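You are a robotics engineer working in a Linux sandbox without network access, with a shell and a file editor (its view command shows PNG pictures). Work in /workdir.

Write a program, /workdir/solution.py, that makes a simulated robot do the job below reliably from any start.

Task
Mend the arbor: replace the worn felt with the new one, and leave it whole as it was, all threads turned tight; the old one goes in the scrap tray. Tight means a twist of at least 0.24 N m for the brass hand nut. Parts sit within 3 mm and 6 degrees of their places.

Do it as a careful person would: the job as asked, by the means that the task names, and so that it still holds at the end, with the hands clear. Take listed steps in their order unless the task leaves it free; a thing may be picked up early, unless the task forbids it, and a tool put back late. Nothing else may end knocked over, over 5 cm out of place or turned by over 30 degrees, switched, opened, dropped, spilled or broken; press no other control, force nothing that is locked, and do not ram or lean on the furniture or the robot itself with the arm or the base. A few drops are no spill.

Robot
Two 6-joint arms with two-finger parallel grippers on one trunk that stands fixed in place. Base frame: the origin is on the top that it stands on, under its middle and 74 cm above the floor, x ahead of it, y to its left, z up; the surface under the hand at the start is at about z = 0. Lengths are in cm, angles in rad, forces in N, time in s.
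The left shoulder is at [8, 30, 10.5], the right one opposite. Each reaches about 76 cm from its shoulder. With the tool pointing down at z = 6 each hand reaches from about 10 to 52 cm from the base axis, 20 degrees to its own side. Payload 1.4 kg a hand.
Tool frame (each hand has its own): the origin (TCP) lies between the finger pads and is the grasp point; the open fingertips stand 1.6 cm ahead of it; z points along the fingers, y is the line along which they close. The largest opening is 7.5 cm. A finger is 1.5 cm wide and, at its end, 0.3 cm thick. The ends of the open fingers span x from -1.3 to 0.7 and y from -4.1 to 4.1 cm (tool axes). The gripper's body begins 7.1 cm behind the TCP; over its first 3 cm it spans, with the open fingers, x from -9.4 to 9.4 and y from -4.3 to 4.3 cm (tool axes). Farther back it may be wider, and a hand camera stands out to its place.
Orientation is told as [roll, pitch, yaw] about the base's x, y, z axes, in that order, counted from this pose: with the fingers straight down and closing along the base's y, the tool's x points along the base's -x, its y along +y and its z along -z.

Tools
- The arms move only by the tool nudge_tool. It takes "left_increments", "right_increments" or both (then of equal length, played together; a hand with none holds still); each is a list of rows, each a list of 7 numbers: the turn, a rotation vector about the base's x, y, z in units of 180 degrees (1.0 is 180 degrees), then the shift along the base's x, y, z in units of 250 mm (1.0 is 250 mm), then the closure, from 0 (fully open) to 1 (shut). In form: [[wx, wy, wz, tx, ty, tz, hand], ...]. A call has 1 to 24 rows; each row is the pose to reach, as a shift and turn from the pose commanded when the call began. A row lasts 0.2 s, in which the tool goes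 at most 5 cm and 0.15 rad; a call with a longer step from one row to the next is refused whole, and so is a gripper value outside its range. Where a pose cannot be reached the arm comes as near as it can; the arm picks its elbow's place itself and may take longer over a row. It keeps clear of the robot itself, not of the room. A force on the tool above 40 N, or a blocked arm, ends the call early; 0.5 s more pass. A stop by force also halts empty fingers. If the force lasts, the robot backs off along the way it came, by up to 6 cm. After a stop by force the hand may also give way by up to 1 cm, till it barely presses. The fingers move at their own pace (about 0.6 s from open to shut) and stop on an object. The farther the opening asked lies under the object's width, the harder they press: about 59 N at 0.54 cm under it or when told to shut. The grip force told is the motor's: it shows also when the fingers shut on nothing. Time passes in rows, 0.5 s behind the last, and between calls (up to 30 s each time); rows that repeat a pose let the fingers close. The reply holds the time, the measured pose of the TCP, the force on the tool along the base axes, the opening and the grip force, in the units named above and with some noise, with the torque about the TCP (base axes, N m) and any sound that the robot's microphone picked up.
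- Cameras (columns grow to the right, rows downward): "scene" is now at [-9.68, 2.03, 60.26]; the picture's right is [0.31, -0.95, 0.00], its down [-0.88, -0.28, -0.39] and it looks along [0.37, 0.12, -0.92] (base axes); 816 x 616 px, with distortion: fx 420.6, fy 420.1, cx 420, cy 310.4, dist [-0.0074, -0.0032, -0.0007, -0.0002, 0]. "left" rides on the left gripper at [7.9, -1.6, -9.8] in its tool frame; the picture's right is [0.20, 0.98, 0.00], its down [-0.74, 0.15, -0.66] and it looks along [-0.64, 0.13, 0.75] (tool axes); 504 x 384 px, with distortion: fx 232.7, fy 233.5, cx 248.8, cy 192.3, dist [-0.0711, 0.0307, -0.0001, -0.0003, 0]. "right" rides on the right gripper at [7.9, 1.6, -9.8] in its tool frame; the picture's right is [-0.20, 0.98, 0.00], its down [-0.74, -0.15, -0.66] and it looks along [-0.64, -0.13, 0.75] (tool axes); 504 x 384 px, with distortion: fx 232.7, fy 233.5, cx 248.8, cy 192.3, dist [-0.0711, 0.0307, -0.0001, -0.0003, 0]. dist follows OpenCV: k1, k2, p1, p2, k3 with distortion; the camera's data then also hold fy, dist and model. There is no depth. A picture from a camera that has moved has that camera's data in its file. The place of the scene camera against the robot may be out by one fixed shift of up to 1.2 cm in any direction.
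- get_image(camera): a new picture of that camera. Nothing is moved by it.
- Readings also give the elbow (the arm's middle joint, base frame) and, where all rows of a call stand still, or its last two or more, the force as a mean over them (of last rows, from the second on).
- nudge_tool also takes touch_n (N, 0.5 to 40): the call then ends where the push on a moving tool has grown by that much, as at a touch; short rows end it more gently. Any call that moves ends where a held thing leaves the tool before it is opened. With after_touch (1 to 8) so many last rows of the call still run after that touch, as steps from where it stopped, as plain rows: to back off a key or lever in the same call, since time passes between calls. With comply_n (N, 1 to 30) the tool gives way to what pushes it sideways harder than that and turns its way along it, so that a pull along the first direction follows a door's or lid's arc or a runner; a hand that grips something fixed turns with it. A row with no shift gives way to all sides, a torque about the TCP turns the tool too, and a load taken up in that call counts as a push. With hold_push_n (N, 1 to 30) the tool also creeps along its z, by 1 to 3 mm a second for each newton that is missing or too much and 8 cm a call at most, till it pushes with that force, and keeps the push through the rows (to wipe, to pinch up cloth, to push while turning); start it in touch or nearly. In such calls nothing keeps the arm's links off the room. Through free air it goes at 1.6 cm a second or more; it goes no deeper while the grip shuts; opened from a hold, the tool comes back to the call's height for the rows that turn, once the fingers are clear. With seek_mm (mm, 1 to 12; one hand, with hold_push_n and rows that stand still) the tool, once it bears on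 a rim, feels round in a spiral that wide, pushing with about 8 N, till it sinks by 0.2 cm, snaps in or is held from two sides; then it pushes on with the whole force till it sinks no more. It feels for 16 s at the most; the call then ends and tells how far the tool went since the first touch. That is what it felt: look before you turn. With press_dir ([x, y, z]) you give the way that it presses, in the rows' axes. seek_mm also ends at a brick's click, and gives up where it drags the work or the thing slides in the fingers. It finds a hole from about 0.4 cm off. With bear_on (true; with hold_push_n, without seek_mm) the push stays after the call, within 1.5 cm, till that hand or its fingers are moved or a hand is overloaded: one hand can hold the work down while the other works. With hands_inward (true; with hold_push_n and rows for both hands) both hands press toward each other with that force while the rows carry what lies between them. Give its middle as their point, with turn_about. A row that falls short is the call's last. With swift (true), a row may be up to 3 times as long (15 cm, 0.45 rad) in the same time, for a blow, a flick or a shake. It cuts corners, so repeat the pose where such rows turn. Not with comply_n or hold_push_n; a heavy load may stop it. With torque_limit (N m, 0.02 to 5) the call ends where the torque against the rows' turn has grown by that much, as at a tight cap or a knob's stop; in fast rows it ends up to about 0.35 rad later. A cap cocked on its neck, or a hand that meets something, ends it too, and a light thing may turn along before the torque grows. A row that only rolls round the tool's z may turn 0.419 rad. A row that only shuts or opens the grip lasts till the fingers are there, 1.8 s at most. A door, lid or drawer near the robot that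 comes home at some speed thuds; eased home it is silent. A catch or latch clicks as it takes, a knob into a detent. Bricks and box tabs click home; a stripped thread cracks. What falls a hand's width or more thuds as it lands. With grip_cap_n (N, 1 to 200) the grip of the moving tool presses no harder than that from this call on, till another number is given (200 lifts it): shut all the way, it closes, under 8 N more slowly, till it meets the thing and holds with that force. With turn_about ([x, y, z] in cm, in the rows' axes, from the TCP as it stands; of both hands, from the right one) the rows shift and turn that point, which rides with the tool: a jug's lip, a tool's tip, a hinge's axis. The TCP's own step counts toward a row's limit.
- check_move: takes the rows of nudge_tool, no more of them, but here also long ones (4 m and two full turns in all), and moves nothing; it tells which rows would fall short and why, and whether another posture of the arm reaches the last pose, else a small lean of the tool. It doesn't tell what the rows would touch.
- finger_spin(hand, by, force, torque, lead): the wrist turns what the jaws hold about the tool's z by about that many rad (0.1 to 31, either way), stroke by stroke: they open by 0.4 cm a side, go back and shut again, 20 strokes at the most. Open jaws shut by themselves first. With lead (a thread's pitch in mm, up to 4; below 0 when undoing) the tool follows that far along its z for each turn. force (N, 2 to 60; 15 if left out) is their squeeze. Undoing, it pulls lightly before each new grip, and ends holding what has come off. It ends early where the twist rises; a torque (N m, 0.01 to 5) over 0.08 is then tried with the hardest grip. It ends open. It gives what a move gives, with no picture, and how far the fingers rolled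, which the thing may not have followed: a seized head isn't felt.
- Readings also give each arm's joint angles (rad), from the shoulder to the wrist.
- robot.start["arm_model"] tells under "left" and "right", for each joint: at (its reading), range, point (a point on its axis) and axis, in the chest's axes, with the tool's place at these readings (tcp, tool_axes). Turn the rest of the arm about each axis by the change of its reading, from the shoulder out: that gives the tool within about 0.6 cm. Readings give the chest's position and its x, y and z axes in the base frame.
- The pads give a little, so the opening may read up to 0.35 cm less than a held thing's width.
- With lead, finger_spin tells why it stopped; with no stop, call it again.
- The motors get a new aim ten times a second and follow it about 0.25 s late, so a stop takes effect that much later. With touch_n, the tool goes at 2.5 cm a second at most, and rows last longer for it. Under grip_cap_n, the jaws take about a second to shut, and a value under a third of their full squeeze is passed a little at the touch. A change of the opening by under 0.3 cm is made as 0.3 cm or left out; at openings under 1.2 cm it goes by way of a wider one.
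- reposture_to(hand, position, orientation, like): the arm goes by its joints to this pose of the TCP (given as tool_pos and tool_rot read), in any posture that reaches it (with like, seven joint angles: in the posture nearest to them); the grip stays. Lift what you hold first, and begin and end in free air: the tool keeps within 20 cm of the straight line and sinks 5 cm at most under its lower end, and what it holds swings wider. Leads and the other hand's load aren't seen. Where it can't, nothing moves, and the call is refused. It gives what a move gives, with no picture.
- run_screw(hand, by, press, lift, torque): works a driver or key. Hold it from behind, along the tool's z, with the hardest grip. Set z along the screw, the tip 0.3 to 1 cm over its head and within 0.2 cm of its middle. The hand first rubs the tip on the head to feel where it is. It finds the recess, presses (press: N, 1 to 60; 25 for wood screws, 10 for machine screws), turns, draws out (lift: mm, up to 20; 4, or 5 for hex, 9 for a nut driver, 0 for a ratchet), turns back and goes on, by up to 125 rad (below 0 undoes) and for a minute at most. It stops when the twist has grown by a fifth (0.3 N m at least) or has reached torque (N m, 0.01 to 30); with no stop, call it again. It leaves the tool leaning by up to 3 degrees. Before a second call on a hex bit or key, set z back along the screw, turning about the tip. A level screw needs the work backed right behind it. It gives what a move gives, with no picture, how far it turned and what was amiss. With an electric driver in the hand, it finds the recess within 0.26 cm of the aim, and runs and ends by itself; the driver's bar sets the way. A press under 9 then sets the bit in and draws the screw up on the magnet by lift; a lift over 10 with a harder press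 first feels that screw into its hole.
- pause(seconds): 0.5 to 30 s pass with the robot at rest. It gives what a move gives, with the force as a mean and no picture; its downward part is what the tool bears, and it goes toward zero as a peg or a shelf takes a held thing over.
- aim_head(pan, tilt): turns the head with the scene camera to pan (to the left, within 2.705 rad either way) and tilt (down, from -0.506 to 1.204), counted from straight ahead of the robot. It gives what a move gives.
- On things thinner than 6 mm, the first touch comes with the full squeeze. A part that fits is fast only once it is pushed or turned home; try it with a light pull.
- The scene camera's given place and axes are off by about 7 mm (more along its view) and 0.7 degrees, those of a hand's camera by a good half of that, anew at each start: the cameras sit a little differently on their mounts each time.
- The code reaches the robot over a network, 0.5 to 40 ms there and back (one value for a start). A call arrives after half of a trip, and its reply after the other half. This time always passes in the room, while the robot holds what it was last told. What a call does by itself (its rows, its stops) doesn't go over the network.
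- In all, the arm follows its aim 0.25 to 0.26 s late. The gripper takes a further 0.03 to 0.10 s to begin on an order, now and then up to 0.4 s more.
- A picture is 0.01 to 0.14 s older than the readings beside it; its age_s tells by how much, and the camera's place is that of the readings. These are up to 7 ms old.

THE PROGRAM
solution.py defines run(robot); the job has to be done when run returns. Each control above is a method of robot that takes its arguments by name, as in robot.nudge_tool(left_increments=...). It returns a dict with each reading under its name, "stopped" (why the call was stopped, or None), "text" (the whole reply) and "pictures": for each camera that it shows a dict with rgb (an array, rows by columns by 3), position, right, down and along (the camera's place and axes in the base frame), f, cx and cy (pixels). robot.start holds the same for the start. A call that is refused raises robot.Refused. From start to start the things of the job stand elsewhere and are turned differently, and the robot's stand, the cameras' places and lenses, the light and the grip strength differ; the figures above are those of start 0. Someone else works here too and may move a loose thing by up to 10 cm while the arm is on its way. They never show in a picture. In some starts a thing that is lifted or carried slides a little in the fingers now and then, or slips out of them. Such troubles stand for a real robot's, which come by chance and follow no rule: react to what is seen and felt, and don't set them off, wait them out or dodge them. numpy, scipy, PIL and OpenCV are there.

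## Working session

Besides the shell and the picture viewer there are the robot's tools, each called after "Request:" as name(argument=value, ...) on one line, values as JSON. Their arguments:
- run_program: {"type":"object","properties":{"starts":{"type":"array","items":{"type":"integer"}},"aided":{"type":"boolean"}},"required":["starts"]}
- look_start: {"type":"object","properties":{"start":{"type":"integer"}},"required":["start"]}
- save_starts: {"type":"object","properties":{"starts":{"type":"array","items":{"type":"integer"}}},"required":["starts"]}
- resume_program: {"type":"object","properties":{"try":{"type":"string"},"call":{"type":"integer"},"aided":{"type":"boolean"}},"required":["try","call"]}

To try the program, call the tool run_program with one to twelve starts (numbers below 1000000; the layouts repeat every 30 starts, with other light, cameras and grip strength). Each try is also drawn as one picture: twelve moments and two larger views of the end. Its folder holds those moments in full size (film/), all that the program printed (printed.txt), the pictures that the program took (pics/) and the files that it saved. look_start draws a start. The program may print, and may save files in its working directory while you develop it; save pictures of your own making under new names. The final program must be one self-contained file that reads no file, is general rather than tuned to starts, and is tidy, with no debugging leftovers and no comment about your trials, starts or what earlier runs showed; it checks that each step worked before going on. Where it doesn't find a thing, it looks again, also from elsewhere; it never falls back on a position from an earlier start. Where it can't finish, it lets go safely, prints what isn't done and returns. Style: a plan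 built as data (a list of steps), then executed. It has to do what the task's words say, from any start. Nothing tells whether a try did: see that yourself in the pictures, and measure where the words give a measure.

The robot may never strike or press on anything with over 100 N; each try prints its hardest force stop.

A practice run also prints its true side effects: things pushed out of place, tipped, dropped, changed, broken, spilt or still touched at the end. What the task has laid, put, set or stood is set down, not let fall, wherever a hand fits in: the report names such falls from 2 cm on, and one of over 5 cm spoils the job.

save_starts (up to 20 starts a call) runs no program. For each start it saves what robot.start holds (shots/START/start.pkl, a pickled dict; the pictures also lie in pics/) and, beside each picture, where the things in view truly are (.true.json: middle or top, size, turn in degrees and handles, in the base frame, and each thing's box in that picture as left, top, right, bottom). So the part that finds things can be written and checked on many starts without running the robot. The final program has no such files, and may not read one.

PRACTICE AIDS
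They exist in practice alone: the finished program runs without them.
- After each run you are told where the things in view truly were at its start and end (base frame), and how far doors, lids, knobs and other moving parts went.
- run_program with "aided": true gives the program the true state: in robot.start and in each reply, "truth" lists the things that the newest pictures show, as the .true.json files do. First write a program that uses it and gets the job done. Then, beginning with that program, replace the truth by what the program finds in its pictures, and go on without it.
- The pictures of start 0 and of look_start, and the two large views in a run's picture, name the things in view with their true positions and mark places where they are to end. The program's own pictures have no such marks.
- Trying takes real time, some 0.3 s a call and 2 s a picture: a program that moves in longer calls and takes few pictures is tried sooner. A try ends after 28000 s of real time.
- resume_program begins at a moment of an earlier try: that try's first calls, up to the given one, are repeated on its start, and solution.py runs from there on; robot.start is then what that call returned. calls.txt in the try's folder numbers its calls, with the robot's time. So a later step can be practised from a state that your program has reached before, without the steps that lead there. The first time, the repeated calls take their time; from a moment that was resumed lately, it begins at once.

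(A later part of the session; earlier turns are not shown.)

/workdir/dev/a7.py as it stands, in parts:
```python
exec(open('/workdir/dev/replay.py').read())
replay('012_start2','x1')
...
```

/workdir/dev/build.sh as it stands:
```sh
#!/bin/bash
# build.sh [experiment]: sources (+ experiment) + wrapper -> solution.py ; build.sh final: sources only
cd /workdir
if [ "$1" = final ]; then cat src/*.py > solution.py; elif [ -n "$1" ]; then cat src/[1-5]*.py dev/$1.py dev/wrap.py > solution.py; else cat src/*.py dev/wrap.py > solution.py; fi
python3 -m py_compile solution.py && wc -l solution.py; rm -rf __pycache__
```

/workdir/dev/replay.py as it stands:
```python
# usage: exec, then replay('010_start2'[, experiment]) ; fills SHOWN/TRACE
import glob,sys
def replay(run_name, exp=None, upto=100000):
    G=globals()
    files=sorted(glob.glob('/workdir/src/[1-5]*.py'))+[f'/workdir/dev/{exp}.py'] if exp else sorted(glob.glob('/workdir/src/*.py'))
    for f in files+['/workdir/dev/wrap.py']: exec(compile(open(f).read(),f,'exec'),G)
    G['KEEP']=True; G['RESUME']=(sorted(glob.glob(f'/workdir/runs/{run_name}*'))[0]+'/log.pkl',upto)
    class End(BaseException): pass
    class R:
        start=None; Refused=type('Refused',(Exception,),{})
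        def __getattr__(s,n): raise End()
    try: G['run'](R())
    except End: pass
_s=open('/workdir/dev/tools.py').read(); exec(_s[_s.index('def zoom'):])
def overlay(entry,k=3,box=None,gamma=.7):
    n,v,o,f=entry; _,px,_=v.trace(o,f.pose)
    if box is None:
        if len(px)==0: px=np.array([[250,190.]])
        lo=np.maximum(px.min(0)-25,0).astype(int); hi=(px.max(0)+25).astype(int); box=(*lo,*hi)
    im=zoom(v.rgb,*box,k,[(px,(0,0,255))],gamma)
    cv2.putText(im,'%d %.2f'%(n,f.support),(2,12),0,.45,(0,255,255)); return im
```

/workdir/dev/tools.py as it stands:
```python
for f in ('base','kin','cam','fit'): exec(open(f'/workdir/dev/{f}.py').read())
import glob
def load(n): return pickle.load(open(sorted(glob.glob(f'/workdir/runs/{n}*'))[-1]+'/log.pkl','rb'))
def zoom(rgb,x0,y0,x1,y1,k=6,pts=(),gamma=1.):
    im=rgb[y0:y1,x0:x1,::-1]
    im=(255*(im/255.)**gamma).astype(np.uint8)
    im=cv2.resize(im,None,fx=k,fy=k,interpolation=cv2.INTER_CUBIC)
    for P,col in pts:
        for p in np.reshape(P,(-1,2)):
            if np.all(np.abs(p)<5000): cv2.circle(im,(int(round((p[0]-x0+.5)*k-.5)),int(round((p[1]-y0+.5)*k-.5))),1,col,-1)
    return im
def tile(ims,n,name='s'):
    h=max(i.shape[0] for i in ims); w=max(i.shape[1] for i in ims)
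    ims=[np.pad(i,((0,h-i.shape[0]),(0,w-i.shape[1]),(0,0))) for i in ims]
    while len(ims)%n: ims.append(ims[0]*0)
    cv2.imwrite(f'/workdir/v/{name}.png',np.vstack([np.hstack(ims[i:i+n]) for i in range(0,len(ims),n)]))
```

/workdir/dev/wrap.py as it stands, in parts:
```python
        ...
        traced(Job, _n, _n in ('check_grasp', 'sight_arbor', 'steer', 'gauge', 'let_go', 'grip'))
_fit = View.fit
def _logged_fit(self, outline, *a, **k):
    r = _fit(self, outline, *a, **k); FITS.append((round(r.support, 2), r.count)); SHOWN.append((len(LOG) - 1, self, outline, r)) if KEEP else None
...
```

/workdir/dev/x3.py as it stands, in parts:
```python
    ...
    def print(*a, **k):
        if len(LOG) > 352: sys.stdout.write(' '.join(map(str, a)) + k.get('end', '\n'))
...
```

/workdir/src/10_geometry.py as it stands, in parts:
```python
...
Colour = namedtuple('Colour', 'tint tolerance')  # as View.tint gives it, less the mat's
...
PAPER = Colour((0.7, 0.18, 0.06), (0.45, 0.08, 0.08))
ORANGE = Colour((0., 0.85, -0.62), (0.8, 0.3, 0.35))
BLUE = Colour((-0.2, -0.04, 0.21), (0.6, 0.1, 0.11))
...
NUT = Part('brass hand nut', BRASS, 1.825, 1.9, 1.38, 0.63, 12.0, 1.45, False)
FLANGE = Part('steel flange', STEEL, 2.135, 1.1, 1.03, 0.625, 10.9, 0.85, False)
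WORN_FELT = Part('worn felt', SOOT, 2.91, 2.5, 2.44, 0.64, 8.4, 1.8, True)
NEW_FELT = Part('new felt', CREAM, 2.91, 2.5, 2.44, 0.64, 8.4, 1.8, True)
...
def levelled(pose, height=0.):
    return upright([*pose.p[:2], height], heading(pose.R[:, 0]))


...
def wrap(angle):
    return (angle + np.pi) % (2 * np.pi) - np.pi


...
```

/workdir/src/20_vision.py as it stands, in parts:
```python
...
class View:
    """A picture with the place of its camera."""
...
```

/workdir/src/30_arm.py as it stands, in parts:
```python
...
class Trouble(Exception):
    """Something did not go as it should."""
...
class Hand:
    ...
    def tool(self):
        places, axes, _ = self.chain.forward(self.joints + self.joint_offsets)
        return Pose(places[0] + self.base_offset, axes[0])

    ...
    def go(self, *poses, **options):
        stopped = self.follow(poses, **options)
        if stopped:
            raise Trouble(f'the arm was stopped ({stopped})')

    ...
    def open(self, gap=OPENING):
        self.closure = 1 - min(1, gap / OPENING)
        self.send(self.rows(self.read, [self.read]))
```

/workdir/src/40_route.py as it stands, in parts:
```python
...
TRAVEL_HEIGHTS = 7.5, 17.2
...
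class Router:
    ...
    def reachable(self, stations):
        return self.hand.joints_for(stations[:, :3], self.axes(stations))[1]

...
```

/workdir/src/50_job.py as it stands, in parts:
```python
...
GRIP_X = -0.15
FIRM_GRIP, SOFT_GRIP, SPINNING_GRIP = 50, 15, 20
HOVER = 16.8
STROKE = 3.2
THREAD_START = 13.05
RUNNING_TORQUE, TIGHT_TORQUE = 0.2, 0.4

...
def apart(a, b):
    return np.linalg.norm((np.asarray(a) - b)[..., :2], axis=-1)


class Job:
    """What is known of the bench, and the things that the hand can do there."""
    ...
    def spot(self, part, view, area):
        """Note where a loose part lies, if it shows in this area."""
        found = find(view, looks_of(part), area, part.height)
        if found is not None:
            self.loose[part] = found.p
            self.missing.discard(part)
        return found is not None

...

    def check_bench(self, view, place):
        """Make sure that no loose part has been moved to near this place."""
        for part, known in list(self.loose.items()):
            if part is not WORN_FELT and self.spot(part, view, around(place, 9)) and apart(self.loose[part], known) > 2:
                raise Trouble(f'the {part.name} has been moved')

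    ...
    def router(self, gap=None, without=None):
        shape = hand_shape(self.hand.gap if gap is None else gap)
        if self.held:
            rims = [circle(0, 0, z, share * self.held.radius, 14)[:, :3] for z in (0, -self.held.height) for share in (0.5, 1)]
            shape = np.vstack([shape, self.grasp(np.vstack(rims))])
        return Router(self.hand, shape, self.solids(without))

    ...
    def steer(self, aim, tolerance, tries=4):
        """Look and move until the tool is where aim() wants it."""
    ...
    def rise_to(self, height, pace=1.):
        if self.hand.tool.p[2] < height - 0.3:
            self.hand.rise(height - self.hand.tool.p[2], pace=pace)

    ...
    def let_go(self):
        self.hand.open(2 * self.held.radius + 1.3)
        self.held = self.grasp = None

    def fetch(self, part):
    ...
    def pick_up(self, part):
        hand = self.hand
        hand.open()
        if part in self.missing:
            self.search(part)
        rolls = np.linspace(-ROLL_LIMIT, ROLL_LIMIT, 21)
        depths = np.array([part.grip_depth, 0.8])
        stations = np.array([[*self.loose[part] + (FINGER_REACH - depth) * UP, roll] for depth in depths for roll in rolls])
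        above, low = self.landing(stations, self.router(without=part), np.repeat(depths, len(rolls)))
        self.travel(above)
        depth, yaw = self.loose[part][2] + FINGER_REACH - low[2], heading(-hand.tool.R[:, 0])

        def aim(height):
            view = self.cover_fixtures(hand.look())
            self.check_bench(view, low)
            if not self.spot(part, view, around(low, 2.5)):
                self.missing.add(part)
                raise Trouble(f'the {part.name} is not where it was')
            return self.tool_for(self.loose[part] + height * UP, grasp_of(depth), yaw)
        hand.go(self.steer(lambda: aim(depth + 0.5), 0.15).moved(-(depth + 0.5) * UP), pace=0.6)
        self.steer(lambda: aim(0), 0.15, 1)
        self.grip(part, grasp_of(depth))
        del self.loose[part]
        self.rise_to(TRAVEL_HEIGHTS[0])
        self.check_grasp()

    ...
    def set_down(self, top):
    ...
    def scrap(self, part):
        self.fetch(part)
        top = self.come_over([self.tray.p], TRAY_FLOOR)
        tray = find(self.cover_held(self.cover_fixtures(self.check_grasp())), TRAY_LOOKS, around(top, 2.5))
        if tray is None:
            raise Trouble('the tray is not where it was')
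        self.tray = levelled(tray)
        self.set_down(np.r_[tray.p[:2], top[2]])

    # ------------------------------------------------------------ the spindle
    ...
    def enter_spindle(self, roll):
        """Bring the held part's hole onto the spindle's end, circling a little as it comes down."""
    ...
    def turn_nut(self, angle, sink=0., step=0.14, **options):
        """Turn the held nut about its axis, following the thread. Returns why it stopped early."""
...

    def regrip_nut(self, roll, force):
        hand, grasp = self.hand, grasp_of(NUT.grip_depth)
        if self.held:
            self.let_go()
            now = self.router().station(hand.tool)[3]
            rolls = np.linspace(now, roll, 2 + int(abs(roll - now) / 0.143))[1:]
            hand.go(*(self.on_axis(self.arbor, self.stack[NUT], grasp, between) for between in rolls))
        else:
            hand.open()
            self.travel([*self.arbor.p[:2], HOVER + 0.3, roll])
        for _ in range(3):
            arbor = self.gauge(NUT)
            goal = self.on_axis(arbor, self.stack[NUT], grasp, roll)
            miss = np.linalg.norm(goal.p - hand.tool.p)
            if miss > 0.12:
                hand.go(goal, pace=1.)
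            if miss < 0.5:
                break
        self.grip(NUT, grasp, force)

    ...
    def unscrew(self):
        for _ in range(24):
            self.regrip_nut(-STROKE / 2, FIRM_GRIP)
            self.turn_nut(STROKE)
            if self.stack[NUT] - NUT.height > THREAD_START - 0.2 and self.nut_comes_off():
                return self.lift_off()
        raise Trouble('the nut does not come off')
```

```bash
cd /workdir; python3 - <<'E'
import re
p='src/10_geometry.py'; s=open(p).read()
s=s.replace("ORANGE = Colour((0., 0.85, -0.62), (0.8, 0.3, 0.35))","ORANGE = Colour((-0.3, 0.93, -0.85), (1.2, 0.38, 0.8))")
open(p,'w').write(s)
p='src/50_job.py'; s=open(p).read()
s=s.replace("FIRM_GRIP, SOFT_GRIP, SPINNING_GRIP = 50, 15, 20","SOFT_GRIP, FIRM_GRIP, HARDEST_GRIP = 8, 50, 200")
s=s.replace("RUNNING_TORQUE, TIGHT_TORQUE = 0.2, 0.4","RUNNING_TORQUE = 0.2\nTIGHTENING_TORQUES = np.linspace(0.75, 0.45, 16)  # as read, with the wrist's friction")
s=s.replace('''    def check_bench(self, view, place):
        """Make sure that no loose part has been moved to near this place."""
        for part, known in list(self.loose.items()):
            if part is not WORN_FELT and self.spot(''','''    def check_bench(self, view, place, without=None):
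        """Make sure that no loose part has been moved to near this place."""
        for part, known in list(self.loose.items()):
            if part not in (WORN_FELT, without) and self.spot(''')
s=s.replace("self.check_bench(view, low)","self.check_bench(view, low, part)")
s=s.replace('''        self.steer(lambda: aim(0), 0.15, 1)
''','''        hand.go(aim(0), pace=0.6)
''')
s=s.replace('''        self.tray = levelled(tray)
        self.set_down(np.r_[tray.p[:2], top[2]])
''','''        self.tray = levelled(tray)
        self.set_down(np.r_[tray.p[:2], top[2]])
''')
s=s.replace('''    def regrip_nut(self, roll, force):''','''    def regrip_nut(self, roll, force=FIRM_GRIP):''')
s=s.replace("self.regrip_nut(-STROKE / 2, FIRM_GRIP)","self.regrip_nut(-STROKE / 2)")
s+='''
    def screw_on(self, part):
        if part not in self.stack:
            self.fetch(part)
            self.enter_spindle(STROKE / 2)
            self.stack[part] = THREAD_START + part.height
            self.turn_nut(-STROKE)
        for _ in range(24):
            self.regrip_nut(STROKE / 2)
            last = self.stack[part] - part.height - part.seat < 0.12
            if self.turn_nut(-STROKE, 0.1, 0.05 if last else 0.14, torque_limit=RUNNING_TORQUE) and last:
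                return
        raise Trouble('the nut does not run down to its seat')

    def twist_nut(self, torque):
        """Turn the nut on by small steps until it bears this torque. Returns whether it did so at once."""
        turned = 0.
        while self.hand.moment[2] < torque and turned < 0.5:
            step = 0.06 if self.hand.moment[2] < RUNNING_TORQUE and turned > 0.1 else 0.02
            self.turn_nut(-step)
            turned += step
        return turned < 0.2

    def tighten(self, part):
        stood = False
        for torque in TIGHTENING_TORQUES:
            self.regrip_nut(0.3, HARDEST_GRIP)
            stood, stood_before = self.twist_nut(torque), stood
            if stood and stood_before:
                return self.let_go()
        raise Trouble('the nut does not get tight')

    # ------------------------------------------------------------ ending and mending

    def withdraw(self):
        self.hand.open()
        self.rise_to(HOVER + 0.5)

    def recover(self, trouble):
        """Come back to a state from which a step can be tried again."""
        hand, part = self.hand, self.held
        if part and (part in self.stack or hand.gap < 1.5 * part.radius or isinstance(trouble, Slip)):
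            self.let_go()
            if part not in self.stack:
                self.missing.add(part)
        if self.arbor:
            self.rise_to(HOVER if apart(hand.tool.p, self.arbor.p) < 3 else TRAVEL_HEIGHTS[0])
'''
open(p,'w').write(s)
open('src/60_plan.py','w').write('''

# ---------------------------------------------------------------- the plan

PLAN = [
    ('find the things on the bench', Job.survey),
    ('calibrate the hand over the arbor', Job.calibrate),
    ('unscrew the nut and lay it aside', Job.lay_aside, NUT),
    ('take off the flange and lay it aside', Job.lay_aside, FLANGE),
    ('put the worn felt in the scrap tray', Job.scrap, WORN_FELT),
    ('put the new felt on the spindle', Job.slip_on, NEW_FELT),
    ('put the flange back', Job.slip_on, FLANGE),
    ('screw the nut down', Job.screw_on, NUT),
    ('tighten the nut', Job.tighten, NUT),
    ('take the hand away', Job.withdraw),
]
ATTEMPTS = 6


def carry_out(job, name, action, *parts):
    """Try a step until it has worked; returns whether it has."""
    trouble = None
    for _ in range(ATTEMPTS):
        try:
            if trouble:
                job.recover(trouble)
            action(job, *parts)
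            return True
        except (Trouble, job.robot.Refused) as error:
            trouble = error
            print(f'{name}: {error}')
    return False


def run(robot):
    job = Job(robot)
    for done, step in enumerate(PLAN):
        if not carry_out(job, *step):
            print('Not done:', '; '.join(name for name, *_ in PLAN[done:]))
            return
    print('The arbor is mended.')
''')
E
dev/build.sh
```

```text
1304 solution.py
```

Request:
run_program(starts=[0,1,3,4,5,6], aided=true)

```text
start 0: the program ran to its end; ended at 189 s after 95 calls; force stops 0; side effects: none; picture: runs/026_start0/film.png
truly, at the start (base frame, cm): new felt middle [18.1, 21.3, 1.3], turned -82.0 degrees; steel flange middle [19.0, 7.0, 11.5], turned -90.0 degrees; brass hand nut middle [19.0, 7.0, 12.9], turned -90.0 degrees; worn felt middle [19.0, 7.0, 9.7], turned -90.0 degrees; tray top [15.0, -10.0, 0.4], turned -90.0 degrees; leaflet middle [38.0, -5.1, 13.3], turned -81.0 degrees; dial gauge middle [23.0, 50.0, 6.2], turned -90.0 degrees; scrap tray middle [15.0, -10.0, 1.5], turned -90.0 degrees; gauge holder middle [23.0, 50.0, 2.4], turned -90.0 degrees; black clamp knob middle [9.0, 45.0, 1.1], turned 90.0 degrees; leaflet middle [41.9, 68.0, 13.3], turned -90.0 degrees; blue gauge arm middle [10.4, 53.0, 1.2], turned -86.0 degrees
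truly, at the end (base frame, cm): new felt middle [18.1, 21.3, 1.3], turned -82.0 degrees; steel flange middle [19.0, 7.0, 11.5], turned -90.0 degrees; brass hand nut middle [19.0, 7.0, 14.0], turned -75.0 degrees; worn felt middle [19.0, 7.0, 9.7], turned -90.0 degrees; tray top [15.0, -10.0, 0.4], turned -90.0 degrees; leaflet middle [38.0, -5.1, 13.3], turned -81.0 degrees; scrap tray middle [15.0, -10.0, 1.5], turned -90.0 degrees; black clamp knob middle [9.0, 45.0, 1.1], turned 90.0 degrees
unscrew the nut and lay it aside: the brass hand nut is no longer in the fingers
unscrew the nut and lay it aside: the hand cannot get down there
unscrew the nut and lay it aside: the hand cannot get down there
unscrew the nut and lay it aside: the hand cannot get down there
unscrew the nut and lay it aside: the hand cannot get down there
unscrew the nut and lay it aside: the hand cannot get down there
Not done: unscrew the nut and lay it aside; take off the flange and lay it aside; put the worn felt in the scrap tray; put the new felt on the spindle; put the flange back; screw the nut down; tighten the nut; take the hand away
calls 96 real 239 cpu 8 troubles ['TROUBLE in check_grasp the brass hand nut is no longer in the fingers []', 'TROUBLE in pick_up the hand cannot get down there [(0.2, 61), (0.29, 56), (0.81, 16)]', 'TROUBLE in pick_up the hand cannot get down there []', 'TROUBLE in pick_up the hand cannot get down there []', 'TROUBLE in pick_up the hand cannot get down there []', 'TROUBLE in pick_up the hand cannot get down there []']

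start 1: the program ran to its end; ended at 34 s after 25 calls; force stops 0; side effects: none; picture: runs/026_start1/film.png
truly, at the start (base frame, cm): new felt middle [16.3, 22.6, 1.3], turned 7.0 degrees; steel flange middle [19.0, 7.0, 11.5], turned -90.0 degrees; brass hand nut middle [19.0, 7.0, 12.9], turned -90.0 degrees; worn felt middle [19.0, 7.0, 9.7], turned -90.0 degrees; tray top [15.0, -10.0, 0.4], turned -90.0 degrees; dial gauge middle [23.0, 50.0, 6.2], turned -90.0 degrees; gauge holder middle [23.0, 50.0, 2.4], turned -90.0 degrees; leaflet middle [43.0, -1.9, 13.3], turned -83.0 degrees; scrap tray middle [15.0, -10.0, 1.5], turned -90.0 degrees; black clamp knob middle [9.0, 45.0, 1.1], turned 90.0 degrees; leaflet middle [41.9, 68.0, 13.3], turned -90.0 degrees; blue gauge arm middle [10.4, 53.0, 1.2], turned -86.0 degrees; granite gauge stand middle [18.0, 68.0, 9.1], turned -90.0 degrees
truly, at the end (base frame, cm): new felt middle [16.3, 22.6, 1.3], turned 7.0 degrees; steel flange middle [19.0, 7.0, 11.5], turned -90.0 degrees; brass hand nut middle [19.0, 7.0, 12.9], turned -90.0 degrees; worn felt middle [19.0, 7.0, 9.7], turned -90.0 degrees; tray top [15.0, -10.0, 0.4], turned -90.0 degrees; scrap tray middle [15.0, -10.0, 1.5], turned -90.0 degrees; leaflet middle [43.0, -1.9, 13.3], turned -83.0 degrees; black clamp knob middle [9.0, 45.0, 1.1], turned 90.0 degrees
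calibrate the hand over the arbor: there is no clear way
calibrate the hand over the arbor: there is no clear way
calibrate the hand over the arbor: there is no clear way
calibrate the hand over the arbor: there is no clear way
calibrate the hand over the arbor: there is no clear way
calibrate the hand over the arbor: there is no clear way
Not done: calibrate the hand over the arbor; unscrew the nut and lay it aside; take off the flange and lay it aside; put the worn felt in the scrap tray; put the new felt on the spindle; put the flange back; screw the nut down; tighten the nut; take the hand away
calls 26 real 74 cpu 25 troubles ['TROUBLE in travel there is no clear way []', 'TROUBLE in travel there is no clear way []', 'TROUBLE in travel there is no clear way []', 'TROUBLE in travel there is no clear way []', 'TROUBLE in travel there is no clear way []', 'TROUBLE in travel there is no clear way []']

start 3: the program ran to its end; ended at 25 s after 10 calls; force stops 0; side effects: none; picture: runs/026_start3/film.png
truly, at the start (base frame, cm): new felt middle [13.0, 14.7, 1.3], turned 17.0 degrees; steel flange middle [19.0, 7.0, 11.5], turned -90.0 degrees; brass hand nut middle [19.0, 7.0, 12.9], turned -90.0 degrees; worn felt middle [19.0, 7.0, 9.7], turned -90.0 degrees; tray top [15.0, -10.0, 0.4], turned -90.0 degrees; gauge holder middle [23.0, 50.0, 2.4], turned -90.0 degrees; black clamp knob middle [9.0, 45.0, 1.1], turned 90.0 degrees; leaflet middle [45.7, 3.1, 13.3], turned -90.0 degrees; blue gauge arm middle [10.4, 53.0, 1.2], turned -86.0 degrees; scrap tray middle [15.0, -10.0, 1.5], turned -90.0 degrees; leaflet middle [41.9, 68.0, 13.3], turned -90.0 degrees; granite gauge stand middle [18.0, 68.0, 9.1], turned -90.0 degrees
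truly, at the end (base frame, cm): new felt middle [13.0, 14.7, 1.3], turned 17.0 degrees; steel flange middle [19.0, 7.0, 11.5], turned -90.0 degrees; brass hand nut middle [19.0, 7.0, 12.9], turned -90.0 degrees; worn felt middle [19.0, 7.0, 9.7], turned -90.0 degrees; tray top [15.0, -10.0, 0.4], turned -90.0 degrees; scrap tray middle [15.0, -10.0, 1.5], turned -90.0 degrees; leaflet middle [45.7, 3.1, 13.3], turned -90.0 degrees; black clamp knob middle [9.0, 45.0, 1.1], turned 90.0 degrees; gauge holder middle [23.0, 50.0, 2.4], turned -90.0 degrees
calibrate the hand over the arbor: there is no clear way
calibrate the hand over the arbor: there is no clear way
calibrate the hand over the arbor: there is no clear way
calibrate the hand over the arbor: there is no clear way
calibrate the hand over the arbor: there is no clear way
calibrate the hand over the arbor: there is no clear way
Not done: calibrate the hand over the arbor; unscrew the nut and lay it aside; take off the flange and lay it aside; put the worn felt in the scrap tray; put the new felt on the spindle; put the flange back; screw the nut down; tighten the nut; take the hand away
calls 11 real 54 cpu 22 troubles ['TROUBLE in travel there is no clear way []', 'TROUBLE in travel there is no clear way []', 'TROUBLE in travel there is no clear way []', 'TROUBLE in travel there is no clear way []', 'TROUBLE in travel there is no clear way []', 'TROUBLE in travel there is no clear way []']

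start 4: the program ran to its end; ended at 33 s after 25 calls; force stops 0; side effects: none; picture: runs/026_start4/film.png
truly, at the start (base frame, cm): new felt middle [19.2, 21.1, 1.3], turned 13.0 degrees; steel flange middle [19.0, 7.0, 11.5], turned -90.0 degrees; brass hand nut middle [19.0, 7.0, 12.9], turned -90.0 degrees; worn felt middle [19.0, 7.0, 9.7], turned -90.0 degrees; tray top [15.0, -10.0, 0.4], turned -90.0 degrees; dial gauge middle [23.0, 50.0, 6.2], turned -90.0 degrees; gauge holder middle [23.0, 50.0, 2.4], turned -90.0 degrees; leaflet middle [40.4, 1.3, 13.3], turned -100.0 degrees; scrap tray middle [15.0, -10.0, 1.5], turned -90.0 degrees; black clamp knob middle [9.0, 45.0, 1.1], turned 90.0 degrees; leaflet middle [41.9, 68.0, 13.3], turned -90.0 degrees; blue gauge arm middle [10.4, 53.0, 1.2], turned -86.0 degrees; granite gauge stand middle [18.0, 68.0, 9.1], turned -90.0 degrees
truly, at the end (base frame, cm): new felt middle [19.2, 21.1, 1.3], turned 13.0 degrees; steel flange middle [19.0, 7.0, 11.5], turned -90.0 degrees; brass hand nut middle [19.0, 7.0, 12.9], turned -90.0 degrees; worn felt middle [19.0, 7.0, 9.7], turned -90.0 degrees; tray top [15.0, -10.0, 0.4], turned -90.0 degrees; leaflet middle [40.4, 1.3, 13.3], turned -100.0 degrees; scrap tray middle [15.0, -10.0, 1.5], turned -90.0 degrees; black clamp knob middle [9.0, 45.0, 1.1], turned 90.0 degrees; gauge holder middle [23.0, 50.0, 2.4], turned -90.0 degrees
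calibrate the hand over the arbor: there is no clear way
calibrate the hand over the arbor: there is no clear way
calibrate the hand over the arbor: there is no clear way
calibrate the hand over the arbor: there is no clear way
calibrate the hand over the arbor: there is no clear way
calibrate the hand over the arbor: there is no clear way
Not done: calibrate the hand over the arbor; unscrew the nut and lay it aside; take off the flange and lay it aside; put the worn felt in the scrap tray; put the new felt on the spindle; put the flange back; screw the nut down; tighten the nut; take the hand away
calls 26 real 71 cpu 26 troubles ['TROUBLE in travel there is no clear way []', 'TROUBLE in travel there is no clear way []', 'TROUBLE in travel there is no clear way []', 'TROUBLE in travel there is no clear way []', 'TROUBLE in travel there is no clear way []', 'TROUBLE in travel there is no clear way []']

start 5: the program ran to its end; ended at 714 s after 439 calls; force stops 0; side effects: none; picture: runs/026_start5/film.png
truly, at the start (base frame, cm): new felt middle [24.2, 28.2, 1.3], turned 32.0 degrees; steel flange middle [19.0, 7.0, 11.5], turned -90.0 degrees; brass hand nut middle [19.0, 7.0, 12.9], turned -90.0 degrees; worn felt middle [19.0, 7.0, 9.7], turned -90.0 degrees; tray top [15.0, -10.0, 0.4], turned -90.0 degrees; gauge holder middle [23.0, 50.0, 2.4], turned -90.0 degrees; leaflet middle [40.3, 3.7, 13.3], turned -93.0 degrees; black clamp knob middle [9.0, 45.0, 1.1], turned 90.0 degrees; blue gauge arm middle [10.4, 53.0, 1.2], turned -86.0 degrees; scrap tray middle [15.0, -10.0, 1.5], turned -90.0 degrees; leaflet middle [41.9, 68.0, 13.3], turned -90.0 degrees; granite gauge stand middle [18.0, 68.0, 9.1], turned -90.0 degrees
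truly, at the end (base frame, cm): new felt middle [19.0, 7.0, 9.6], turned -70.0 degrees; steel flange middle [19.0, 7.0, 11.4], turned -85.0 degrees; brass hand nut middle [19.0, 7.0, 12.9], turned -118.0 degrees; worn felt middle [15.3, -9.7, 1.7], turned -131.0 degrees; tray top [15.0, -10.0, 0.4], turned -90.0 degrees; leaflet middle [40.3, 3.7, 13.3], turned -93.0 degrees; scrap tray middle [15.0, -10.0, 1.5], turned -90.0 degrees; black clamp knob middle [9.0, 45.0, 1.1], turned 90.0 degrees
screw the nut down: the brass hand nut does not go onto the spindle
screw the nut down: the brass hand nut does not go onto the spindle
The arbor is mended.
calls 440 real 932 cpu 23 troubles ['TROUBLE in enter_spindle the brass hand nut does not go onto the spindle [(0.79, 259), (0.', 'TROUBLE in enter_spindle the brass hand nut does not go onto the spindle [(0.81, 259), (0.']

start 6: the program ran to its end; ended at 559 s after 341 calls; force stops 0; side effects: none; picture: runs/026_start6/film.png
truly, at the start (base frame, cm): new felt middle [26.2, 25.4, 1.3], turned -79.0 degrees; steel flange middle [19.0, 7.0, 11.5], turned -90.0 degrees; brass hand nut middle [19.0, 7.0, 12.9], turned -90.0 degrees; worn felt middle [19.0, 7.0, 9.7], turned -90.0 degrees; tray top [15.0, -10.0, 0.4], turned -90.0 degrees; gauge holder middle [23.0, 50.0, 2.4], turned -90.0 degrees; black clamp knob middle [9.0, 45.0, 1.1], turned 90.0 degrees; leaflet middle [45.1, 4.1, 13.3], turned -86.0 degrees; blue gauge arm middle [10.4, 53.0, 1.2], turned -86.0 degrees; scrap tray middle [15.0, -10.0, 1.5], turned -90.0 degrees; leaflet middle [41.9, 68.0, 13.3], turned -90.0 degrees; granite gauge stand middle [18.0, 68.0, 9.1], turned -90.0 degrees
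truly, at the end (base frame, cm): new felt middle [19.0, 7.0, 9.6], turned -125.0 degrees; steel flange middle [19.0, 7.0, 11.4], turned -88.0 degrees; brass hand nut middle [19.0, 7.0, 12.9], turned -142.0 degrees; worn felt middle [14.8, -9.9, 1.7], turned -108.0 degrees; tray top [15.0, -10.0, 0.4], turned -90.0 degrees; scrap tray middle [15.0, -10.0, 1.5], turned -90.0 degrees; leaflet middle [45.1, 4.1, 13.3], turned -86.0 degrees; black clamp knob middle [9.0, 45.0, 1.1], turned 90.0 degrees
The arbor is mended.
calls 342 real 771 cpu 21 troubles []
```

```bash
cd /workdir; for s in 1 3 4; do echo "== $s"; head -n 22 runs/026_start$s/trace.txt | cut -c1-200; done; echo == 0; grep -n "" runs/026_start0/trace.txt | sed -n '120,175p' | cut -c1-220
```

```text
== 1
 #1 pic scene [('new f', [16.3, 22.6, 1.3], 0), ('steel', [19.0, 7.0, 11.5], 0), ('brass', [19.0, 7.0, 12.9], 0), ('worn ', [19.0, 7.0, 9.7], 0)]
 find BLUE [18.74  6.26 -1.15] tilt[-0.3 -0.2] [(0.86, 433), (0.23, 421), (0.34, 436), (0.27, 442)]
 find ORANGE [ 14.36 -10.3   -0.42] tilt[ 0.6 -0. ] [(0.96, 96), (0.69, 96), (0.67, 96), (0.66, 96)]
 find PAPER [32.78 -4.14 -0.16] tilt[ 0.2 -0.3] [(0.76, 120), (0.68, 120), (0.27, 120), (0.23, 108)]
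 find CREAM [15.77 21.56  2.16] tilt[0.1 0. ] [(0.96, 121)]
 #2 t4 n1 d [0. 0. 0.] w0.00 -> [39.59 29.67 11.78] yaw0.000 F [-0.1, 0.0, -0.1] Mz -0.04 gap 7.51
travel (16.85,9.78,16.80,0)
  #3 t8 n17 d [-22.74 -19.89   5.02] w-1.08 -> [16.8   9.77 16.74] yaw-1.074 F [-2.3, 4.1, -4.4] Mz 0.01 gap 7.51
 #4 pic left
 #5 pic left
travel (18.74,6.26,16.80,1.40)
  TROUBLE in travel there is no clear way []
recover .
 #6 t11 n1 d [0. 0. 0.] w0.00 -> [16.77  9.78 16.78] yaw-1.075 F [-1.2, 2.0, -1.3] Mz -0.02 gap 7.51
travel (16.85,9.78,16.80,0)
  #7 t12 n1 d [0.98 1.84 0.33] w0.06 -> [17.74 11.56 16.95] yaw-1.019 F [-0.1, -0.6, 0.8] Mz -0.05 gap 7.51
 #8 pic left
 #9 pic left
travel (18.74,6.26,16.80,1.40)
  TROUBLE in travel there is no clear way []
recover .
 #10 t16 n1 d [0. 0. 0.] w0.00 -> [17.77 11.58 16.94] yaw-1.019 F [0.9, -1.7, 0.2] Mz 0.01 gap 7.51
== 3
 #1 pic scene [('new f', [13.0, 14.7, 1.3], 0), ('steel', [19.0, 7.0, 11.5], 0), ('brass', [19.0, 7.0, 12.9], 0), ('worn ', [19.0, 7.0, 9.7], 0)]
 find BLUE [17.36  6.24 -0.48] tilt[0.6 0.2] [(0.86, 431), (0.26, 441), (0.66, 413), (0.29, 437)]
 find ORANGE [ 13.59 -10.54   0.34] tilt[0.  0.2] [(0.75, 96), (0.82, 96), (0.65, 96), (0.57, 96)]
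 find PAPER [34.82  2.7  -0.18] tilt[ 0.3 -0.2] [(0.53, 120), (0.47, 120), (0.11, 120), (0.5, 120)]
 find CREAM [11.3  13.92  2.32] tilt[0.1 0.1] [(0.91, 124)]
 #2 t4 n1 d [0. 0. 0.] w0.00 -> [30.35 29.71 14.51] yaw0.000 F [0.5, -0.2, -0.5] Mz 0.01 gap 7.5
travel (15.63,9.85,16.80,0)
  #3 t6 n9 d [-14.72 -19.86   2.29] w-1.12 -> [15.68  9.98 16.82] yaw-1.131 F [-0.3, 2.8, -0.9] Mz -0.08 gap 7.5
 #4 pic left
 #5 pic left
travel (17.36,6.24,16.80,1.40)
  TROUBLE in travel there is no clear way []
recover .
 #6 t11 n1 d [0. 0. 0.] w0.00 -> [15.68  9.98 16.83] yaw-1.129 F [-0.4, 1.4, -1.5] Mz 0.0 gap 7.5
travel (15.63,9.85,16.80,0)
  TROUBLE in travel there is no clear way []
recover .
 #7 t14 n1 d [0. 0. 0.] w0.00 -> [15.69  9.97 16.83] yaw-1.129 F [0.5, 1.5, -1.4] Mz -0.07 gap 7.5
travel (15.63,9.85,16.80,0)
  TROUBLE in travel there is no clear way []
recover .
 #8 t18 n1 d [0. 0. 0.] w0.00 -> [15.69  9.97 16.84] yaw-1.129 F [-0.1, 1.3, -0.4] Mz -0.04 gap 7.5
== 4
 #1 pic scene [('new f', [19.2, 21.1, 1.3], 0), ('steel', [19.0, 7.0, 11.5], 0), ('brass', [19.0, 7.0, 12.9], 0), ('worn ', [19.0, 7.0, 9.7], 0)]
 find BLUE [19.25  6.09 -0.83] tilt[-0.4  0.2] [(0.87, 430), (0.28, 429), (0.37, 436), (0.25, 427)]
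 find ORANGE [ 15.27 -10.56  -0.06] tilt[ 0.  -0.1] [(0.75, 96), (0.67, 96), (0.7, 96), (0.67, 96)]
 find PAPER [31.46  2.17 -0.08] tilt[1.1 1. ] [(0.77, 120), (0.25, 120), (0.18, 120), (0.25, 120)]
 find CREAM [19.35 19.97  2.2 ] tilt[0.1 0.1] [(0.95, 122)]
 #2 t4 n1 d [0. 0. 0.] w0.00 -> [39.67 29.7  11.76] yaw0.001 F [0.2, -0.2, -0.5] Mz -0.01 gap 7.52
travel (17.31,9.59,16.80,0)
  #3 t7 n12 d [-22.36 -20.11   5.04] w-1.07 -> [17.33  9.67 16.72] yaw-1.070 F [-2.1, 5.8, -3.3] Mz 0.04 gap 7.52
 #4 pic left
 #5 pic left
travel (19.25,6.09,16.80,1.40)
  TROUBLE in travel there is no clear way []
recover .
 #6 t10 n1 d [0. 0. 0.] w0.00 -> [17.36  9.68 16.72] yaw-1.068 F [0.6, 0.9, -2.2] Mz 0.0 gap 7.52
travel (17.31,9.59,16.80,0)
  #7 t11 n1 d [0.08 2.09 0.25] w0.04 -> [17.48 11.27 16.81] yaw-1.033 F [-2.4, 2.1, -3.4] Mz -0.03 gap 7.52 left hand out of reach, approached as far as the arm can: row 1 (row 1: joint 4 at its end (
 #8 pic left
 #9 pic left
travel (19.25,6.09,16.80,1.40)
  TROUBLE in travel there is no clear way []
recover .
 #10 t15 n1 d [0. 0. 0.] w0.00 -> [17.45 11.28 16.82] yaw-1.033 F [-1.5, -0.8, -0.7] Mz 0.03 gap 7.52
== 0
120: turn_nut 3.20
121:   #68 t148 n23 d [-0.06  0.06  0.24] w-3.08 -> [18.81  6.66 15.06] yaw0.485 F [1.6, -3.2, 3.1] Mz -0.13 gap 3.45
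122: nut_comes_off
123:   #69 t149 n3 d [ 0.  -0.   0.6] w0.00 -> [18.78  6.71 15.07] yaw0.485 F [-6.0, 6.3, -10.2] Mz 0.09 gap 3.45
124:   #70 t150 n2 d [-0.   0.  -0.6] w-0.00 -> [18.78  6.63 15.07] yaw0.484 F [1.6, -2.6, -0.2] Mz -0.02 gap 3.45
125: nut_comes_off = False
126: regrip_nut -1.60
127:    #71 t151 n1 d [0. 0. 0.] w0.00 -> [18.69  6.64 15.07] yaw0.489 F [0.4, -1.1, -0.7] Mz -0.01 gap 4.95
128:   #72 t156 n23 d [ 0.06 -0.07  0.03] w3.09 -> [18.86  6.4  15.36] yaw-2.691 F [-1.6, 0.8, -0.6] Mz 0.06 gap 4.95
129:    #73 pic left [('brass', [19.0, 7.0, 13.8], 0)]
130:    arbor [ 0.02  0.02 -0.01] tilt[-0. -0.] [(0.89, 263)] tool [18.83  7.09 15.2 ]
131:   gauge 14.78 [(0.94, 116)]
132:   #74 t157 n1 d [ 0.03  0.07 -0.27] w-0.00 -> [18.71  6.63 15.04] yaw-2.700 F [0.1, -4.5, 2.9] Mz 0.04 gap 4.95
133:    #75 t158 n1 d [0. 0. 0.] w0.00 -> [18.79  6.44 15.02] yaw-2.704 F [0.5, -1.1, 0.0] Mz -0.01 gap 3.45
134: turn_nut 3.20
135:   #76 t163 n23 d [-0.07  0.05  0.24] w-3.08 -> [18.84  6.67 15.15] yaw0.494 F [3.4, -2.7, 1.6] Mz -0.04 gap 3.45
136: nut_comes_off
137:   #77 t164 n3 d [ 0.  -0.   0.6] w0.00 -> [18.71  6.71 15.2 ] yaw0.492 F [-1.2, 2.4, -10.1] Mz -0.11 gap 3.45
138:   #78 t165 n2 d [-0.   0.  -0.6] w-0.00 -> [18.82  6.66 15.15] yaw0.494 F [0.9, -1.3, 1.1] Mz 0.01 gap 3.45
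139: nut_comes_off = False
140: regrip_nut -1.60
141:    #79 t166 n1 d [0. 0. 0.] w0.00 -> [18.64  6.7  15.2 ] yaw0.494 F [-0.9, 0.4, -0.5] Mz -0.03 gap 4.95
142:   #80 t172 n23 d [ 0.11 -0.13 -0.01] w3.09 -> [18.87  6.51 15.23] yaw-2.690 F [0.9, -2.6, 1.5] Mz 0.01 gap 4.95
143:    #81 pic left [('brass', [19.0, 7.0, 13.9], 0)]
144:    arbor [-0.06 -0.01  0.04] tilt[ 0. -0.] [(0.84, 268)] tool [18.82  7.23 15.1 ]
145:   gauge 14.89 [(0.9, 115)]
146:    #82 t173 n1 d [0. 0. 0.] w0.00 -> [18.85  6.47 15.25] yaw-2.696 F [0.4, 0.3, -1.0] Mz 0.03 gap 3.45
147: turn_nut 3.20
148:   #83 t178 n23 d [-0.06  0.06  0.25] w-3.08 -> [18.74  6.56 15.4 ] yaw0.497 F [0.7, -1.7, 0.4] Mz -0.03 gap 3.45
149: nut_comes_off
150:   #84 t179 n3 d [ 0.  -0.   0.6] w0.00 -> [18.85  6.51 15.8 ] yaw0.499 F [-1.0, 0.2, -1.2] Mz -0.01 gap 3.45
151: nut_comes_off = True
152: lift_off
153:   #85 t180 n2 d [ 0.   -0.    1.31] w0.00 -> [18.9   6.47 17.39] yaw0.501 F [-1.0, 1.1, -0.9] Mz 0.04 gap 2.73
154:    TROUBLE in check_grasp the brass hand nut is no longer in the fingers []
155:recover .
156:   #86 t181 n1 d [0. 0. 0.] w0.00 -> [18.86  6.48 17.4 ] yaw0.501 F [-1.6, 0.6, -0.7] Mz 0.04 gap 5.0
157:pick_up brass hand nut
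158:  #87 t182 n1 d [0. 0. 0.] w0.00 -> [18.76  6.52 17.42] yaw0.501 F [-0.8, 0.6, -2.1] Mz 0.03 gap 7.5
159: search brass hand nut
160:   #88 pic left [('brass', [19.0, 7.0, 14.0], 0)]
161:   find BRASS None [(0.28, 47), (0.33, 46), (0.36, 39), (0.27, 79)]
162:   #89 pic scene
163:   find BRASS None [(0.2, 119)]
164:   #90 t186 n12 d [-0.01  0.09 -0.55] w-1.60 -> [18.73  6.73 16.95] yaw-1.093 F [-0.7, 1.2, -0.4] Mz 0.04 gap 7.5
165:   #91 pic left
166:   find BRASS [23.86  0.59  1.75] tilt[ 0. -0.] [(0.2, 61), (0.29, 56), (0.81, 16)]
167:  TROUBLE in pick_up the hand cannot get down there [(0.2, 61), (0.29, 56), (0.81, 16)]
168:recover .
169:pick_up brass hand nut
170:  #92 t187 n1 d [0. 0. 0.] w0.00 -> [18.73  6.73 16.95] yaw-1.091 F [0.1, 1.9, 0.0] Mz 0.02 gap 7.5
171:  TROUBLE in pick_up the hand cannot get down there []
172:recover .
173:pick_up brass hand nut
174:  #93 t188 n1 d [0. 0. 0.] w0.00 -> [18.73  6.73 16.96] yaw-1.091 F [-0.7, 1.1, -1.4] Mz 0.0 gap 7.5
175:  TROUBLE in pick_up the hand cannot get down there []
```

```bash
cd /workdir; cat > /tmp/a.py <<'E'
exec(open('/workdir/dev/replay.py').read())
import sys
def zmax(job):
    r=job.router(); out=[]
    for roll in (0,):
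        zs=np.arange(10,22,0.1); st=np.array([[*job.arbor.p[:2],z,roll] for z in zs]); ok=r.reachable(st); out.append(zs[ok].max() if ok.any() else None)
    return out
for name in ['026_start0','026_start1','026_start3','026_start4','026_start5','026_start6']:
    replay(name,upto=0)
    JOBS=[]
    _i=Job.__init__
    def init(s,r): _i(s,r); JOBS.append(s)
    Job.__init__=init
    RESUME=(f'/workdir/runs/{name}/log.pkl',5 if name[-1] in '134' else 14)
    class End(BaseException): pass
    class R:
        start=None; Refused=type('Refused',(Exception,),{})
        def __getattr__(s,n): raise End()
    ATTEMPTS=1
    try: run(R())
    except End: pass
    j=JOBS[0]; h=j.hand
    print(name,np.degrees(h.joint_offsets),h.base_offset,zmax(j), h.joints, h.chain.low,h.chain.high)
E
python3 /tmp/a.py 2>&1 | grep 026_
```

```text
(no output)
```

```bash
cd /workdir; python3 /tmp/a.py 2>&1 | tail
```

```text
  File "/workdir/src/50_job.py", line 180, in router
    return Router(self.hand, shape, self.solids(without))
                                    ~~~~~~~~~~~^^^^^^^^^
  File "/workdir/src/50_job.py", line 165, in solids
    solids = [box(self.arbor, [0, 0, BOLT_TOP / 2], [*PLATE[:2], BOLT_TOP / 2]),
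              ~~~^^^^^^^^^^^^^^^^^^^^^^^^^^^^^^^^^^^^^^^^^^^^^^^^^^^^^^^^^^^^^^
  File "/workdir/src/40_route.py", line 16, in box
    return Solid(pose @ upright(middle), np.array(half, float), 0.)
                 ~~~~~^~~~~~~~~~~~~~~~~
TypeError: unsupported operand type(s) for @: 'NoneType' and 'Pose'
```

```bash
cd /workdir; python3 - <<'E'
p='dev/wrap.py'; s=open(p).read()
s=s.replace("_fit = View.fit\n","JOBS = []\n_init = Job.__init__\ndef _noted_init(self, r): _init(self, r); JOBS.append(self)\nJob.__init__ = _noted_init\n_fit = View.fit\n")
open(p,'w').write(s)
E
cat > /tmp/a.py <<'E'
exec(open('/workdir/dev/replay.py').read())
def zmax(job):
    r=job.router(); out=[]
    for roll in (0,):
        zs=np.arange(10,22,0.1); st=np.array([[*job.arbor.p[:2],z,roll] for z in zs]); ok=r.reachable(st); out.append(zs[ok].max().round(1) if ok.any() else None)
    return out
for name in ['026_start0','026_start1','026_start3','026_start4','026_start5','026_start6']:
    replay(name,upto=5 if name[-1] in '134' else 14)
    j=JOBS[0]; h=j.hand
    print(name,np.degrees(h.joint_offsets),h.base_offset,zmax(j), h.joints, h.chain.low[3],h.chain.high[3])
print(h.chain.points,h.chain.axes,h.chain.rest,h.chain.low,h.chain.high)
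E
python3 /tmp/a.py 2>&1 | grep -v ^calls | grep -v "^calib"
```

```text
026_start0 [-0.87 -1.12  1.03  1.13  1.1   1.14] [-0.19 -0.69 -0.26] [np.float64(17.7)] [[ 1.23 -0.03  1.78  1.37  1.55 -1.48]] -1.53589 1.53589
026_start1 [ 1.4  -0.21 -0.25 -2.54 -1.06 -2.08] [-0.88 -0.51 -0.24] [np.float64(16.0)] [[1.08 0.01 1.64 1.48 1.57 0.01]] -1.53589 1.53589
026_start3 [ 0.47 -0.57 -0.21 -2.2   0.03  3.42] [-2.74 -0.68 -0.24] [np.float64(16.1)] [[ 1.12 -0.02  1.67  1.48  1.57 -0.01]] -1.53589 1.53589
026_start4 [ 1.28 -0.22 -0.54 -2.91  2.21 -0.99] [-1.05 -1.13 -0.17] [np.float64(15.9)] [[ 1.06  0.02  1.64  1.48  1.57 -0.01]] -1.53589 1.53589
026_start5 [ 1.94 -0.12  1.18  2.94  0.57  0.65] [1.57 1.57 0.06] [np.float64(18.8)] [[ 1.25 -0.03  1.77  1.33  1.56 -1.37]] -1.53589 1.53589
026_start6 [ 0.03  0.33  0.39  1.98  0.42 -2.75] [ 1.01 -0.59  0.01] [np.float64(18.3)] [[ 1.24 -0.04  1.79  1.34  1.56 -1.37]] -1.53589 1.53589
[[ 6.   30.    6.4 ]
 [ 8.   29.98 10.49]
 [10.14 29.96 36.81]
 [35.35 29.76 35.97]
 [39.19 29.74 28.51]
 [35.2  29.76 25.04]] [[ 0.    0.   -1.  ]
 [ 0.01  1.    0.  ]
 [ 0.01  1.    0.  ]
 [ 0.01  1.    0.  ]
 [ 1.   -0.01 -0.01]
 [ 0.01  0.    1.  ]] [0.01 0.08 1.76 1.31 1.57 0.01] [-2.58 -1.54  0.03 -1.54  0.03 -2.06] [3.02 2.06 3.05 1.54 3.11 2.06]
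```

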